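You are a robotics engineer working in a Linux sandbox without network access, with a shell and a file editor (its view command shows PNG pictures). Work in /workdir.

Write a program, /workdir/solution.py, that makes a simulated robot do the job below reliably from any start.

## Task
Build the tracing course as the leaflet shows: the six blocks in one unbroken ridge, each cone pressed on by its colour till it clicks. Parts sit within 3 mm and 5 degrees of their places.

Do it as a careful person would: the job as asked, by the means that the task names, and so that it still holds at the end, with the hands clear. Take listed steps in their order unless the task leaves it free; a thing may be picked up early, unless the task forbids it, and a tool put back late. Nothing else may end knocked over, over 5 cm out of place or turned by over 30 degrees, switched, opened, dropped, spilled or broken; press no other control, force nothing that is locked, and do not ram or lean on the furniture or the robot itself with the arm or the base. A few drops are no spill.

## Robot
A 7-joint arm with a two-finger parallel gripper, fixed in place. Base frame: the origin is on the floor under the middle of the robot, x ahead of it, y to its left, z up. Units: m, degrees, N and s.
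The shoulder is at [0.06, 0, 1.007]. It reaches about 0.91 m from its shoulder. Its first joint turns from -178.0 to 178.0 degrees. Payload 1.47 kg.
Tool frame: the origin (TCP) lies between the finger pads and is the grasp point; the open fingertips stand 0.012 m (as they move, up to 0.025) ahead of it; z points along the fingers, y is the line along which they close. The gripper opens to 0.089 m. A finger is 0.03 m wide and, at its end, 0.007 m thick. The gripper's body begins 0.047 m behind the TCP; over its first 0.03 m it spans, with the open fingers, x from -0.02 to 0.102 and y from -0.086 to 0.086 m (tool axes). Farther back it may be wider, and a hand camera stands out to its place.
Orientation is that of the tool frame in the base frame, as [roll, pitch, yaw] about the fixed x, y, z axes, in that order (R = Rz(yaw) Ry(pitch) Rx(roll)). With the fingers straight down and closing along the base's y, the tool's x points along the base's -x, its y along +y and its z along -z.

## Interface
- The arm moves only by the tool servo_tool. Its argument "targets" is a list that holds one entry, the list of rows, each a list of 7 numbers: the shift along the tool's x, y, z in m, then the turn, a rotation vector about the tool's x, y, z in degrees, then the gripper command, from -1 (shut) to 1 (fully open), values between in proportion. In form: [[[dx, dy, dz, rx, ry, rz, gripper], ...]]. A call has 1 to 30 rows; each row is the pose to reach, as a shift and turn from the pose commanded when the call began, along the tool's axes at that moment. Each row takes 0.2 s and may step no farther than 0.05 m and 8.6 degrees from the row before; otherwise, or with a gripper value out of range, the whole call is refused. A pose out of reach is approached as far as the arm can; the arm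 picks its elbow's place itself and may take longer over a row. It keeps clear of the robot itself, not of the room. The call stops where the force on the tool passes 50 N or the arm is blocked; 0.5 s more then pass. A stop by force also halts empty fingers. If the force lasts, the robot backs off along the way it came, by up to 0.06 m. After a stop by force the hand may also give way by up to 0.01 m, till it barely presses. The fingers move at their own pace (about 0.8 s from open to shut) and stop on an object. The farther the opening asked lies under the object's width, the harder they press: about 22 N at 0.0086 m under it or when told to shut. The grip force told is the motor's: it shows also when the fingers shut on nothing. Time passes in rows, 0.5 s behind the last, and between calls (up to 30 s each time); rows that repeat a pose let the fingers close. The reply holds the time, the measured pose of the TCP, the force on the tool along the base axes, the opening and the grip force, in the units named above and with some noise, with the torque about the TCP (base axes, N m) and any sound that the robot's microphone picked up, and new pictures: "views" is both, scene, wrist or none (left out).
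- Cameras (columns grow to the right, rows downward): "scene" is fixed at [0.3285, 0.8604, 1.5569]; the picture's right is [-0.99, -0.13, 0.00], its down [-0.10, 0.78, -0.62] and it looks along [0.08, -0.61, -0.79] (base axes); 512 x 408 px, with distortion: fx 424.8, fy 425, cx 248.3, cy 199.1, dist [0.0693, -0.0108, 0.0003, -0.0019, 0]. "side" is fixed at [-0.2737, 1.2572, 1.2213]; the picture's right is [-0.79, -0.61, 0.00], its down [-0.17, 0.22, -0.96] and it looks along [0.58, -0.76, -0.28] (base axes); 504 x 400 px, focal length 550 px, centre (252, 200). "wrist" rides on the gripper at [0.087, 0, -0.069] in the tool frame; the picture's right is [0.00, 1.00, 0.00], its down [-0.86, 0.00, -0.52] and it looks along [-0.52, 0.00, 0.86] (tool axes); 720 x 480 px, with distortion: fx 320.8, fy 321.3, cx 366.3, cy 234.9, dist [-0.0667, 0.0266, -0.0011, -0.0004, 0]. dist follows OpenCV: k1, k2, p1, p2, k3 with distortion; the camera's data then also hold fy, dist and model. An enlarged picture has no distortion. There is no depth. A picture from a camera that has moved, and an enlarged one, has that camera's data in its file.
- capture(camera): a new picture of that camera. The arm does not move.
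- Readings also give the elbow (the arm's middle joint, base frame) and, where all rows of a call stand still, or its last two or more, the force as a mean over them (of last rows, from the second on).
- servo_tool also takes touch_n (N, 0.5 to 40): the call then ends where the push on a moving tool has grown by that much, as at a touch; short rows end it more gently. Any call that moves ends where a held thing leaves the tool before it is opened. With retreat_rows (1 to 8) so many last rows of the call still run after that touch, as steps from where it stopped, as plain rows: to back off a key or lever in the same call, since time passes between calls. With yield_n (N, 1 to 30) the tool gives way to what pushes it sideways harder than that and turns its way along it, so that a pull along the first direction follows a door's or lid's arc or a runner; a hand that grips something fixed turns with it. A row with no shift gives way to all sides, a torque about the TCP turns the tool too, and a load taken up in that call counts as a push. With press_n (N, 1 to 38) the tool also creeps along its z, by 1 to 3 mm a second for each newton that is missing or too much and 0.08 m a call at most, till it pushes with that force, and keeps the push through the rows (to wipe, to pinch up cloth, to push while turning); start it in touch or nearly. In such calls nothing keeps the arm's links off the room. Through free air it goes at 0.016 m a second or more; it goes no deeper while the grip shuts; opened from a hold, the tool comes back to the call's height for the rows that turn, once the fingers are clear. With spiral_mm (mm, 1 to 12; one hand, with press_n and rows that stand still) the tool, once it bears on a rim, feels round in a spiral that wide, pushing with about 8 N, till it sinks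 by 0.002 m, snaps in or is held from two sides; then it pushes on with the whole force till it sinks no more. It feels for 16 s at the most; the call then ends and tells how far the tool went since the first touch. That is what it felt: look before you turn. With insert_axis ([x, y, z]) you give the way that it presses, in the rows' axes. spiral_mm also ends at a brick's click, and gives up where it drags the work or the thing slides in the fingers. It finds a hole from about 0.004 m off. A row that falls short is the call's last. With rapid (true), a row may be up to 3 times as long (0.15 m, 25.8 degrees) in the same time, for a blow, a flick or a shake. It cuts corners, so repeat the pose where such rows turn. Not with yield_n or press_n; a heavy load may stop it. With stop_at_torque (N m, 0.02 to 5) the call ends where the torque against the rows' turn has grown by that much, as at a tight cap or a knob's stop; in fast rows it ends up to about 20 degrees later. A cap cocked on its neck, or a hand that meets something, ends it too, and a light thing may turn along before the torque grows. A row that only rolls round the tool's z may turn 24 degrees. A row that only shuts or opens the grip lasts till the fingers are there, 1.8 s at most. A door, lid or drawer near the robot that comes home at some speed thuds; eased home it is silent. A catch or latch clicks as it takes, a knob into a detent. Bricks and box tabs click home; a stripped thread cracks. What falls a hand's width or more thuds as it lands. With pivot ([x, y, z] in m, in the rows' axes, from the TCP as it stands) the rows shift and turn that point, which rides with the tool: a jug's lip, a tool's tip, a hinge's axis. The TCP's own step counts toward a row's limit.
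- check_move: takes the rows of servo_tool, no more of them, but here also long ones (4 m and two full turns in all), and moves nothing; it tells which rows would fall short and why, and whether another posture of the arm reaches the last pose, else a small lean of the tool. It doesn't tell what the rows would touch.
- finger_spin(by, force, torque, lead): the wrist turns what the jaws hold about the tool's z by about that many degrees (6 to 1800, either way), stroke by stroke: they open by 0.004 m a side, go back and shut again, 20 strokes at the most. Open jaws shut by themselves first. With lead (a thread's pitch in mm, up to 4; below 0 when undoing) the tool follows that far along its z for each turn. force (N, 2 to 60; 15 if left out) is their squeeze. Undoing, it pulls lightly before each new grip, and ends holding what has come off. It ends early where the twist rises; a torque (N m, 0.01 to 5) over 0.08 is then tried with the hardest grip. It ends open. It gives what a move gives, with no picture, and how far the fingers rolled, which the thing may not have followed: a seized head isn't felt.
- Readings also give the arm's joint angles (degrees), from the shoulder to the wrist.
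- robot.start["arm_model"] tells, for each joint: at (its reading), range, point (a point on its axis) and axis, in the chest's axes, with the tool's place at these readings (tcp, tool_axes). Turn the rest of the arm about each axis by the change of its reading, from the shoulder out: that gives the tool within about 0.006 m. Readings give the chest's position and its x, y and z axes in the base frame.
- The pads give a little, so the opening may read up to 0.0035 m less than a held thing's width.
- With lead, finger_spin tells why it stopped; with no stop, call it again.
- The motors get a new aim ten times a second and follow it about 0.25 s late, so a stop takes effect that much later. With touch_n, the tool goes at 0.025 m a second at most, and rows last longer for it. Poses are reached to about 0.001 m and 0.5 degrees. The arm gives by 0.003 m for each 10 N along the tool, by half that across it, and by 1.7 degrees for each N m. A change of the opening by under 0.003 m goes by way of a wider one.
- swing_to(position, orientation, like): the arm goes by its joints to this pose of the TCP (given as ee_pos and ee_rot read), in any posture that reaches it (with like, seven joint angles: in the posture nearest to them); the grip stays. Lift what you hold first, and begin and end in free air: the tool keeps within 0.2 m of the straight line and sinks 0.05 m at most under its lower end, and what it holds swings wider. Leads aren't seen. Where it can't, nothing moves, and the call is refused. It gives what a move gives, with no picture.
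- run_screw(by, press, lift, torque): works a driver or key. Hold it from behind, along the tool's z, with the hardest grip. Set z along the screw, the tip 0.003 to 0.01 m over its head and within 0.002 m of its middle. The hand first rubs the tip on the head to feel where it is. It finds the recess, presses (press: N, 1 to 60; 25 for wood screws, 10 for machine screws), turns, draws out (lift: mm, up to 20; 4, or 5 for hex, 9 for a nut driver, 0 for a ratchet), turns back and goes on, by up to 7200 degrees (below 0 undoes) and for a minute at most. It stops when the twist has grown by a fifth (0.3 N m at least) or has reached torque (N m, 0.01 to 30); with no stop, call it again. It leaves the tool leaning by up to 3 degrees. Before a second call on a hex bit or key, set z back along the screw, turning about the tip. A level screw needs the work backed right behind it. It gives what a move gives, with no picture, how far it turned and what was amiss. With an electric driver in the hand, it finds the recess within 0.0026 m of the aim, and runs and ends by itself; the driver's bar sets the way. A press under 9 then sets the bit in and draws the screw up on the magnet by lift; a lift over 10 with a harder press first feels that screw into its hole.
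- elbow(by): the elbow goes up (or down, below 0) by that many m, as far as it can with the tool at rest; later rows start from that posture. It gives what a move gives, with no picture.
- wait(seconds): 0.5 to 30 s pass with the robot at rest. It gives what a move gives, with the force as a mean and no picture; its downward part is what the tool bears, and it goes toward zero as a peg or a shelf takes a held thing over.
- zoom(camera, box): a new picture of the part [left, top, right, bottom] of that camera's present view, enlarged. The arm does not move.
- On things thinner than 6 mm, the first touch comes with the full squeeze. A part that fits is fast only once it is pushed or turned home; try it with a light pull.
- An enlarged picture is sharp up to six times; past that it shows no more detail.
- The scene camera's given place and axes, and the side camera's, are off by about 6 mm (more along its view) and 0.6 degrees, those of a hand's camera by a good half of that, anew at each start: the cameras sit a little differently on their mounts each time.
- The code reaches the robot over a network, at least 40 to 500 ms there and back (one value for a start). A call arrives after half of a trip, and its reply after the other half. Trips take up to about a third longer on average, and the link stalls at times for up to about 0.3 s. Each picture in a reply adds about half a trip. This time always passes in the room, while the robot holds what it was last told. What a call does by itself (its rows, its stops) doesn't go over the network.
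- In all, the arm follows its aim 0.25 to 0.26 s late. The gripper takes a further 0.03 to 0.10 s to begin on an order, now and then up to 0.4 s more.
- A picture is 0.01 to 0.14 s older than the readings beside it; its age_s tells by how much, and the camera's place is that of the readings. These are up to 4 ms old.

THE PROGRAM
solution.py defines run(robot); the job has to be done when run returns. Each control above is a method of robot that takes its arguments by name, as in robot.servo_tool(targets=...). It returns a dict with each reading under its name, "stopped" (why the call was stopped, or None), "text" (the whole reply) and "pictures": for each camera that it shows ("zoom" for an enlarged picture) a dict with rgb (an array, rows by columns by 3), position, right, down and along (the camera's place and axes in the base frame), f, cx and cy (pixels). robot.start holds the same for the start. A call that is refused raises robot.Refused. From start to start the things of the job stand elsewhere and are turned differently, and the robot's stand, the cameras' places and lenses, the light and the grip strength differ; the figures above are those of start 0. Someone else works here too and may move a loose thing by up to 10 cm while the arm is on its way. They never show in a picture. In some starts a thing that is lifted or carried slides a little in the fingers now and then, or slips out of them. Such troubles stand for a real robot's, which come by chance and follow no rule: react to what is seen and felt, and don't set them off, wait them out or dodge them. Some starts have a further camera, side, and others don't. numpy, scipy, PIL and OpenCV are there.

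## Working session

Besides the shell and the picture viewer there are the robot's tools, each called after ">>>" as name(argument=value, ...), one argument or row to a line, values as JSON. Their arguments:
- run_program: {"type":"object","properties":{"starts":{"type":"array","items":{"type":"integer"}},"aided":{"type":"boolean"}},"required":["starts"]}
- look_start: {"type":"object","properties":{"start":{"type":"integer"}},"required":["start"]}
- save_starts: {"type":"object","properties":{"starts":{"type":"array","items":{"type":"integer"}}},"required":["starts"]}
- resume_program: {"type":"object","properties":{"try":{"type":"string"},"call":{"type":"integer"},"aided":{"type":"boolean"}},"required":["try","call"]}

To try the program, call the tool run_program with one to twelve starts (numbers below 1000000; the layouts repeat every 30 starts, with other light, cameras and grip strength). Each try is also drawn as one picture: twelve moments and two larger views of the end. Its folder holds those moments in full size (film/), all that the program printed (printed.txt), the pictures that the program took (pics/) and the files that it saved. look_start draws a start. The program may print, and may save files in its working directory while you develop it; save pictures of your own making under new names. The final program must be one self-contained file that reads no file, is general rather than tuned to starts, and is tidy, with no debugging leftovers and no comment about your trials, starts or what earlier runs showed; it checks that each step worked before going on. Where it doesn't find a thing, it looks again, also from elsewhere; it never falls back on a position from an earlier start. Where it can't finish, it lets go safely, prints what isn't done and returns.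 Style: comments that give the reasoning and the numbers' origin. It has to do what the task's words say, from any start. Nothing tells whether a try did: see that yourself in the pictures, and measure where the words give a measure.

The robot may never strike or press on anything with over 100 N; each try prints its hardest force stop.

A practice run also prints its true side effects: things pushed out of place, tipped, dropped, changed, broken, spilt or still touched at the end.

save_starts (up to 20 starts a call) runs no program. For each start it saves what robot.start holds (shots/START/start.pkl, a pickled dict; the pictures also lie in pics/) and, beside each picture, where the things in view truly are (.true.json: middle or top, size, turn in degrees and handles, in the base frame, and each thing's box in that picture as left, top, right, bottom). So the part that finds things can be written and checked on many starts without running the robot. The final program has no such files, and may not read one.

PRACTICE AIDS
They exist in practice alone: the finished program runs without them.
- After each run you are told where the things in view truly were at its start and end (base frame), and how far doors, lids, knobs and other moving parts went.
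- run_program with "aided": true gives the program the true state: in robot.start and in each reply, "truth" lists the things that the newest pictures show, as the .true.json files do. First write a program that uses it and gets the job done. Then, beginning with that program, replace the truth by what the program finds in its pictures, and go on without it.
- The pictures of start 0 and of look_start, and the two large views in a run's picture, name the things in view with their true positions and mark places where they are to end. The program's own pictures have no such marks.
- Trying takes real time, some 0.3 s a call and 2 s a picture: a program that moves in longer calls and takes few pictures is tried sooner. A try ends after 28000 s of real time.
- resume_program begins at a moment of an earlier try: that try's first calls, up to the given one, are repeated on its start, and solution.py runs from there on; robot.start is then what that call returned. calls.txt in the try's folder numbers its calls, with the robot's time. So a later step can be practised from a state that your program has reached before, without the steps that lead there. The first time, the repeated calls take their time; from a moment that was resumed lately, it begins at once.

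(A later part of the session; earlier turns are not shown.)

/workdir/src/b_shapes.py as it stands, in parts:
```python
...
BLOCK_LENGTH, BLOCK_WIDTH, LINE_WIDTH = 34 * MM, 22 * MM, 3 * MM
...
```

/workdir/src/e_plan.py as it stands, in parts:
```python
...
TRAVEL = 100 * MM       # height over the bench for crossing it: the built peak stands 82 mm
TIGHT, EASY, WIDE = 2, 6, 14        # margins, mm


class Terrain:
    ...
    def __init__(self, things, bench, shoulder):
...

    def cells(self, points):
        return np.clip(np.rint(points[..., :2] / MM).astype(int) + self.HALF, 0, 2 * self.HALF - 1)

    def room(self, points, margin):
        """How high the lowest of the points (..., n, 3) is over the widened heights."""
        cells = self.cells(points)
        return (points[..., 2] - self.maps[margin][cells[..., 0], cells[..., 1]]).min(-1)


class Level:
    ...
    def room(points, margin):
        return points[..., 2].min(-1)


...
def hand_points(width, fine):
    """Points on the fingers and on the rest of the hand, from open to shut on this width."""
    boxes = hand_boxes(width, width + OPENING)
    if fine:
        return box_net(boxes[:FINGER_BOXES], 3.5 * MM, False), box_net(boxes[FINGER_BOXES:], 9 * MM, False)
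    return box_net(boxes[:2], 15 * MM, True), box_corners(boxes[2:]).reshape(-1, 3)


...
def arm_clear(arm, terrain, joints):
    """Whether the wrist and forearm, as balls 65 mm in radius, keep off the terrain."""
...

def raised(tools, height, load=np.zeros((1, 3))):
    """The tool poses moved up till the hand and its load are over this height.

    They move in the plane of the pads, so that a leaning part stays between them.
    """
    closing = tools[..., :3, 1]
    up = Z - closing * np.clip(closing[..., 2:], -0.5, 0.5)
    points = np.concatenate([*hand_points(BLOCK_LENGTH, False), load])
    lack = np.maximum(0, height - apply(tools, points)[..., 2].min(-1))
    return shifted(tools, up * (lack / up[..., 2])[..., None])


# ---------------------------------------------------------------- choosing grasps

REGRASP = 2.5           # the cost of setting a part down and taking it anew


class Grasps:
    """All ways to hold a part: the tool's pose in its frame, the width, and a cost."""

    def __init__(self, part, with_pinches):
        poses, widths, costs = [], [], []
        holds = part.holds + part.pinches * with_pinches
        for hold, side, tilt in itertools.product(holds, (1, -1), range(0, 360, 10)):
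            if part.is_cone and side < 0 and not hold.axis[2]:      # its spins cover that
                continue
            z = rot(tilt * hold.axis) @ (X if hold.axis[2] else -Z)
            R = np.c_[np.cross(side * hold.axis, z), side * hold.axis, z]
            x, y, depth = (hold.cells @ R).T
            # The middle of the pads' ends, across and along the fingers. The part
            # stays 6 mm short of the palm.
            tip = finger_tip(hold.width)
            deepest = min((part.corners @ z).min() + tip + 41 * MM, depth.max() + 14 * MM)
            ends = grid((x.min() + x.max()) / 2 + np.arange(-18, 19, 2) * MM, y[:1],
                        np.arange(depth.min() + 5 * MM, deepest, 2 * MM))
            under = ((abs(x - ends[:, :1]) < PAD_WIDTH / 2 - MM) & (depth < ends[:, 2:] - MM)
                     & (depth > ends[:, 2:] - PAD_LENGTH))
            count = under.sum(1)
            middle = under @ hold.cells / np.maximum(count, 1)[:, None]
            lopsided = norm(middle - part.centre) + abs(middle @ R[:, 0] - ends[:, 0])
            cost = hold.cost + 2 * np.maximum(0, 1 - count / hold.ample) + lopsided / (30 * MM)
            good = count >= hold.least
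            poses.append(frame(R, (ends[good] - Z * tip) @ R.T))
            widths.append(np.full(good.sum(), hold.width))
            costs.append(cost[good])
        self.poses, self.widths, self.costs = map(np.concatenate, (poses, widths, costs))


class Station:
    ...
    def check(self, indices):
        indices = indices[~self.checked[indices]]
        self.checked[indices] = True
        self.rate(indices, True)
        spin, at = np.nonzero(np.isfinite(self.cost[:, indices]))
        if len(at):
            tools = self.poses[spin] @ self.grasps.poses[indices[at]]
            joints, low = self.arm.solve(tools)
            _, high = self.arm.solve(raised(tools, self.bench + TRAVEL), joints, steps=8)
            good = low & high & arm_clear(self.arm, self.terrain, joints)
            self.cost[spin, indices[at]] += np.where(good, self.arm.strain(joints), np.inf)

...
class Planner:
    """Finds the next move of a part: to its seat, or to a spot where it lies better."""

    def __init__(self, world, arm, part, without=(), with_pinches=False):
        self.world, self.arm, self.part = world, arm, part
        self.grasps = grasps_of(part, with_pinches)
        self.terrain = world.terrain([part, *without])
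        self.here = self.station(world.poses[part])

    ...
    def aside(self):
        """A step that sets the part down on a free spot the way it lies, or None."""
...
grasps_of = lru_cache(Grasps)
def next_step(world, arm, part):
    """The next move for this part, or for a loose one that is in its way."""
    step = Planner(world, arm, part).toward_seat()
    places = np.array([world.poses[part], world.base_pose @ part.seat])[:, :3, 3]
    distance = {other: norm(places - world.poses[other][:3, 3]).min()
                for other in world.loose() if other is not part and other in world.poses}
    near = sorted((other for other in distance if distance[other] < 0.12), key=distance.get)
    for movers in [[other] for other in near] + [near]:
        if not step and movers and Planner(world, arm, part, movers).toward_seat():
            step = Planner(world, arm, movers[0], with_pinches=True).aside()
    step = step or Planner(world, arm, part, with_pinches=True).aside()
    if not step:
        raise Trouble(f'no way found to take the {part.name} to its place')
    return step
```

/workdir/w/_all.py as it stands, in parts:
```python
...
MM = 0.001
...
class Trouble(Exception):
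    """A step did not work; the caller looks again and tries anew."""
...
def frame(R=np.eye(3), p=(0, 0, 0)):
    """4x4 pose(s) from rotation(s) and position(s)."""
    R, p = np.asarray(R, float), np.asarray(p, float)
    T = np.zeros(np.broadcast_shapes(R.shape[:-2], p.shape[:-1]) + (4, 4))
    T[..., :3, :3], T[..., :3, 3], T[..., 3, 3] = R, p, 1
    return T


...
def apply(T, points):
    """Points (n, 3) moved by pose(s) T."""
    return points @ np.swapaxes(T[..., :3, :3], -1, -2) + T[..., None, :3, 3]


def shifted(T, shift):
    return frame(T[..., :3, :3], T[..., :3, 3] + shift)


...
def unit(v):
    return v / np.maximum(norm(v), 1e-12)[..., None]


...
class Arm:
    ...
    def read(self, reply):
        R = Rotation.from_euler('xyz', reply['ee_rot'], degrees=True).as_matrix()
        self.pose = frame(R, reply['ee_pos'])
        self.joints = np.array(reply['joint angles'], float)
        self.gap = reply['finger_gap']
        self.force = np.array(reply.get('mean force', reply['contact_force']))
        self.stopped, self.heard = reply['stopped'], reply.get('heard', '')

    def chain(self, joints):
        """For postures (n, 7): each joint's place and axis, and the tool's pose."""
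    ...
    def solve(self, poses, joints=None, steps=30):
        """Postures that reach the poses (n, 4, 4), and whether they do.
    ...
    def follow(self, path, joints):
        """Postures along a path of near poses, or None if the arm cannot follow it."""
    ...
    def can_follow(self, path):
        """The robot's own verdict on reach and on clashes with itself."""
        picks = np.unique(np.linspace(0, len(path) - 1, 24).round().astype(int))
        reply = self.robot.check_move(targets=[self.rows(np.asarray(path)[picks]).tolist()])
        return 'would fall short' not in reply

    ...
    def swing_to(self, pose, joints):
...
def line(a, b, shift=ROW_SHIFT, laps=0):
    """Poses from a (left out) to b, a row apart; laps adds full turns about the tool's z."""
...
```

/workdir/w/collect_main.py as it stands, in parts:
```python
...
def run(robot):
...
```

View /workdir/w/m.png

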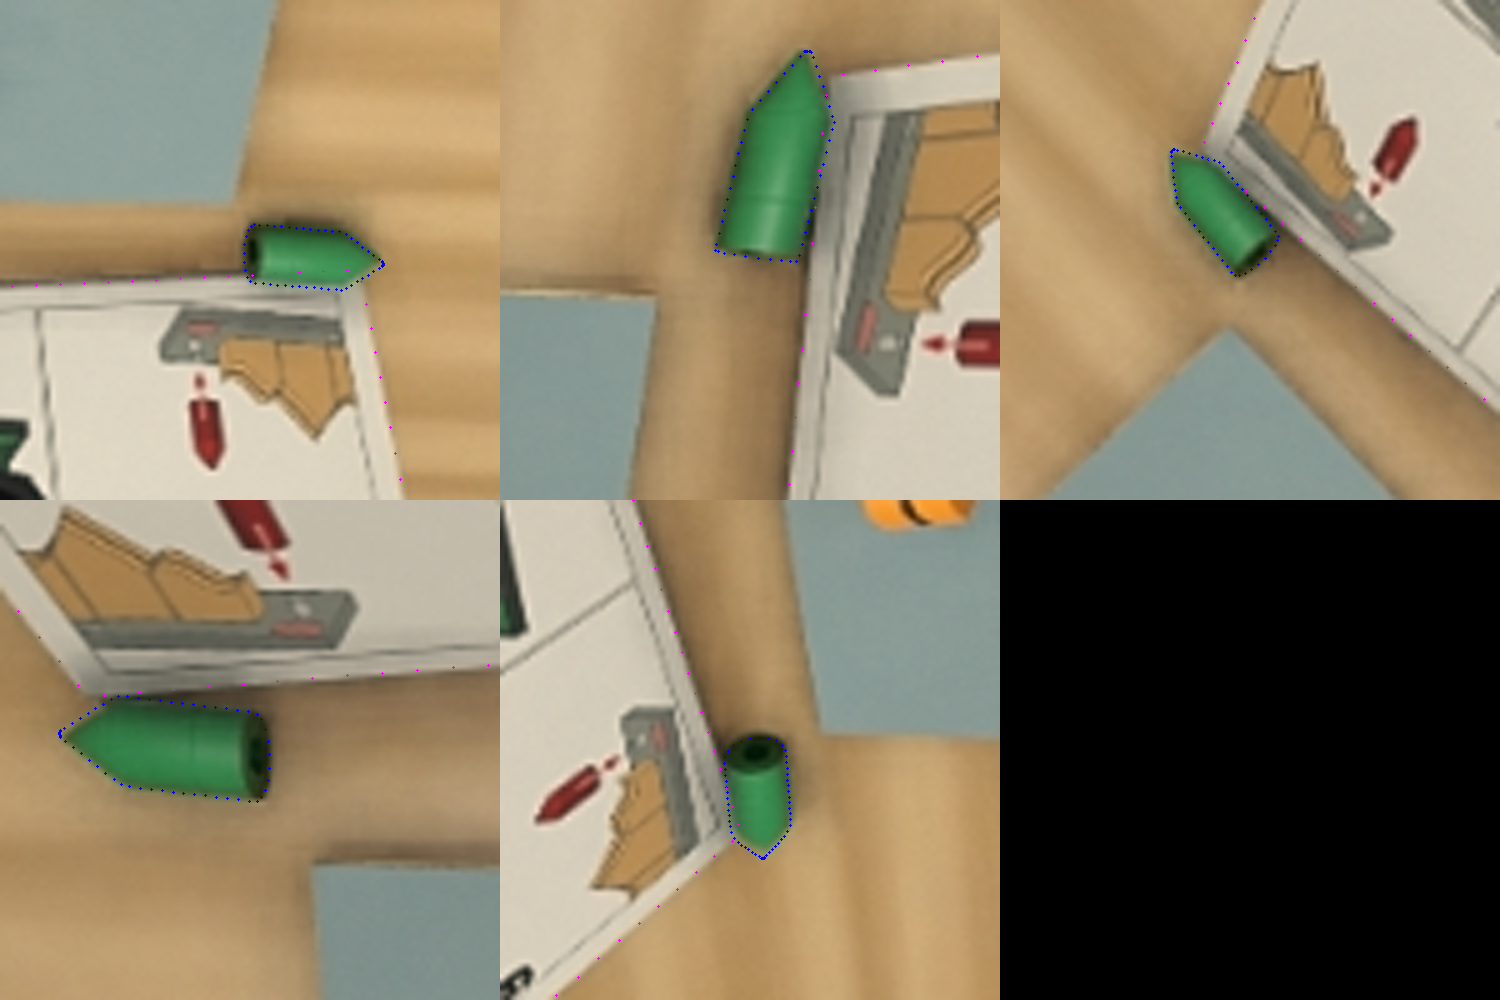

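```bash
cd /workdir/w; export OMP_NUM_THREADS=1; for s in 6 10 14; do sed -i -E "s/for skew in \(.*\):/for skew in (0, $s):/" ../src/b_shapes.py; python3 t12.py | sed -n '/----/,$p' | grep True | head -4; echo; done
```

```text
[ 0.8659  0.0132 -0.5   ] [ 0.0152 -0.9999  0.    ] [0.6214 0.5968 0.767 ] 0.0015 0.0099 True [ 62.  79. -18.  43. -57.  40. 102.]
[ 0.766   0.0117 -0.6428] [ 0.0152 -0.9999  0.    ] [0.6231 0.5969 0.767 ] -0.0015 0.0141 True [ 59.  80. -14.  38. -43.  42.  86.]
[ 0.9396  0.0143 -0.342 ] [ 0.0152 -0.9999  0.    ] [0.6213 0.5968 0.766 ] 0.0029 0.0007 True [ 65.  82. -21.  43. -69.  43. 115.]
[ 0.766   0.0117 -0.6428] [-0.0152  0.9999  0.    ] [0.6244 0.5969 0.7686] -0.0025 -0.0143 True [ 58.  80. -14.  37. -43.  42. -94.]

[ 0.8629  0.0736 -0.5   ] [ 0.085  -0.9964  0.    ] [0.6219 0.5961 0.769 ] 0.0033 0.0083 True [ 63.  76. -21.  50. -60.  34. 104.]
[ 0.7633  0.0651 -0.6428] [ 0.085  -0.9964  0.    ] [0.62   0.5959 0.7645] -0.0029 0.0116 True [ 60.  75. -16.  47. -45.  35.  87.]
[ 0.6405  0.0546 -0.766 ] [ 0.085  -0.9964  0.    ] [0.6195 0.5959 0.7638] -0.0046 0.015 True [ 56.  79. -10.  37. -31.  42.  70.]
[ 0.6405  0.0546 -0.766 ] [-0.085   0.9964  0.    ] [0.6241 0.5963 0.7677] -0.009 -0.0054 True [  55.   81.  -10.   33.  -30.   44. -111.]

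[ 0.8557  0.1336 -0.5   ] [ 0.1543 -0.988   0.    ] [0.6201 0.5951 0.7655] -0.0005 0.0048 True [ 64.  74. -24.  55. -61.  27. 107.]
[ 0.7569  0.1182 -0.6428] [ 0.1543 -0.988   0.    ] [0.6189 0.5949 0.7629] -0.005 0.01 True [ 60.  73. -18.  53. -45.  28.  87.]
[ 0.6351  0.0992 -0.766 ] [ 0.1543 -0.988   0.    ] [0.6166 0.5945 0.7612] -0.0072 0.0124 True [ 56.  74. -11.  46. -31.  35.  69.]
[ 0.6351  0.0992 -0.766 ] [-0.1543  0.988   0.    ] [0.6226 0.5955 0.7663] -0.0113 -0.0067 True [  55.   76.  -11.   43.  -30.   37. -113.]
```

```bash
cd /workdir; python3 - <<'E'
import re
def sub(f,a,b,n=1):
    s=open(f).read(); assert s.count(a)>=1,(f,a); open(f,'w').write(s.replace(a,b) if n==0 else s.replace(a,b,n))
sub('src/b_shapes.py',"for skew in (0, 14):","for skew in (0, 10, 20):")
f='src/e_plan.py'
sub(f,"""    def __init__(self, world, arm, part, without=(), with_pinches=False):
        self.world, self.arm, self.part = world, arm, part
        self.grasps = grasps_of(part, with_pinches)
        self.terrain = world.terrain([part, *without])
""","""    def __init__(self, world, arm, part, without=(), daring=False):
        self.world, self.arm, self.part = world, arm, part
        self.grasps = grasps_of(part, daring)
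        self.terrain = world.terrain([part, *without])
        if daring:                  # the last resort: pinches, and 2 mm less clearance
            self.terrain.lower(2 * MM)
""")
sub(f,"""            step = Planner(world, arm, movers[0], with_pinches=True).aside()
    step = step or Planner(world, arm, part, with_pinches=True).aside()
""","""            step = Planner(world, arm, movers[0]).aside()
    step = step or Planner(world, arm, part, daring=True).aside()
""")
sub(f,"""    def cells(self, points):""","""    def lower(self, drop):
        for heights in self.maps.values():
            heights -= drop

    def cells(self, points):""")
sub(f,"""            good = low & high & arm_clear(self.arm, self.terrain, joints)
""","""            good = low & high & arm_clear(self.arm, self.terrain, joints) & ~self.arm.failed_at(tools)
""")
sub(f,"""    points = np.concatenate([*hand_points(BLOCK_LENGTH, False), load])
    lack = np.maximum(0, height - apply(tools, points)[..., 2].min(-1))
    return shifted(tools, up * (lack / up[..., 2])[..., None])
""",'''    points = np.concatenate([*hand_points(BLOCK_LENGTH, False), load])
    lack = np.maximum(0, height - apply(tools, points)[..., 2].min(-1))
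    return shifted(tools, up * (lack / up[..., 2])[..., None])


def crossing(arm, terrain, goal, floor, load):
    """The way to the goal as evenly turning joints would take it, lifted over all things."""
    target = arm.solve(goal[None])[0][0]
    poses = arm.chain(np.linspace(arm.joints, target, int(abs(target - arm.joints).max()) + 3))[2]
    points = apply(poses[1:-1], np.concatenate([*hand_points(BLOCK_LENGTH, True), load]))
    lack = np.maximum(floor - points[..., 2].min(-1), 20 * MM - terrain.room(points, WIDE))
    lack = ndimage.maximum_filter1d(lack.clip(0), 5)
    poses = [*shifted(poses[1:-1], np.outer(lack, Z)), goal]
    path = [arm.pose]
    for pose, after in zip(poses, poses[1:] + [None]):      # keep as few as rows can span
        if after is None or len(line(path[-1], after)) > 1:
            path += list(line(path[-1], pose))
    return np.array(path[1:])


def travel(arm, world, goal, height=TRAVEL, load=NO_LOAD):
    """Bring the hand to this height over the goal, in a posture that can go down to it."""
    terrain, floor = world.terrain(world.parts), world.bench + height
    hover = raised(goal, floor, load)
    descent = line(hover, goal, 20 * MM)

    def try_way(end, then=(), drift=np.inf):
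        way = crossing(arm, terrain, end, floor, load)
        postures = arm.follow([*way, *then], arm.joints)
        if (postures is None or not arm_clear(arm, terrain, postures).all()
                or abs(postures[len(way) - 1] - arm.solve(end[None])[0][0])[:3].max() > drift
                or not arm.can_follow([*way, *then])):
            return False
        arm.run(way)
        return True

    arm.rise(raised(arm.pose, floor, load))
    if try_way(hover, descent, drift=30):
        return
    # Rows let the elbow wander. A swing high over the bench, where nothing is in its
    # way, puts it back on top.
    out = unit((goal[:3, 3] - arm.shoulder) * [1, 1, 0])
    home = frame(np.c_[out, np.cross(out, Z), -Z], arm.shoulder * [1, 1, 0] + 0.4 * out + (world.bench + 0.4) * Z)
    if not try_way(home):
        arm.rise(raised(arm.pose, world.bench + OVER_ALL, load))
    arm.swing_to(home)
    if not try_way(hover, descent):
        arm.failures.append(goal)
        raise Trouble('the arm finds no way there')
''')
sub(f,"def raised(tools, height, load=np.zeros((1, 3))):","def raised(tools, height, load=NO_LOAD):")
sub(f,"""TIGHT, EASY, WIDE = 2, 6, 14        # margins, mm
""","""OVER_ALL = 290 * MM     # and for passing over the leaflet, 265 mm tall
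TIGHT, EASY, WIDE = 2, 6, 14        # margins, mm
NO_LOAD = np.zeros((0, 3))          # a load is the corners of a held part in the tool frame
""")
E
cat > src/tmp.txt <<'E'
E
rm src/tmp.txt; grep -n "j7\|135" w/collect_main.py | head; cat runs/013_start25/printed.txt | head; cat runs/013_start25/calls.txt
```

```text
21:    for j7,slants,h in ((135,(28,20,36),0.38),(45,(28,20,12),0.38),(0,(0,),0.52),(-45,(28,20,12),0.38),(-135,(28,20,36),0.38)):
23:            pose=camera_pose(mid,az+180-sense*j7,slant,h/np.cos(np.radians(slant)))@inv(mount)
31:        if qs is None or j7==135:
1 1.4 s servo_tool
2 2.6 s swing_to
3 2.6 s capture
4 5.9 s servo_tool
5 6.0 s capture
6 8.3 s servo_tool
7 8.4 s capture
8 10.7 s servo_tool
9 10.8 s capture
10 14.0 s servo_tool
11 14.1 s capture
```

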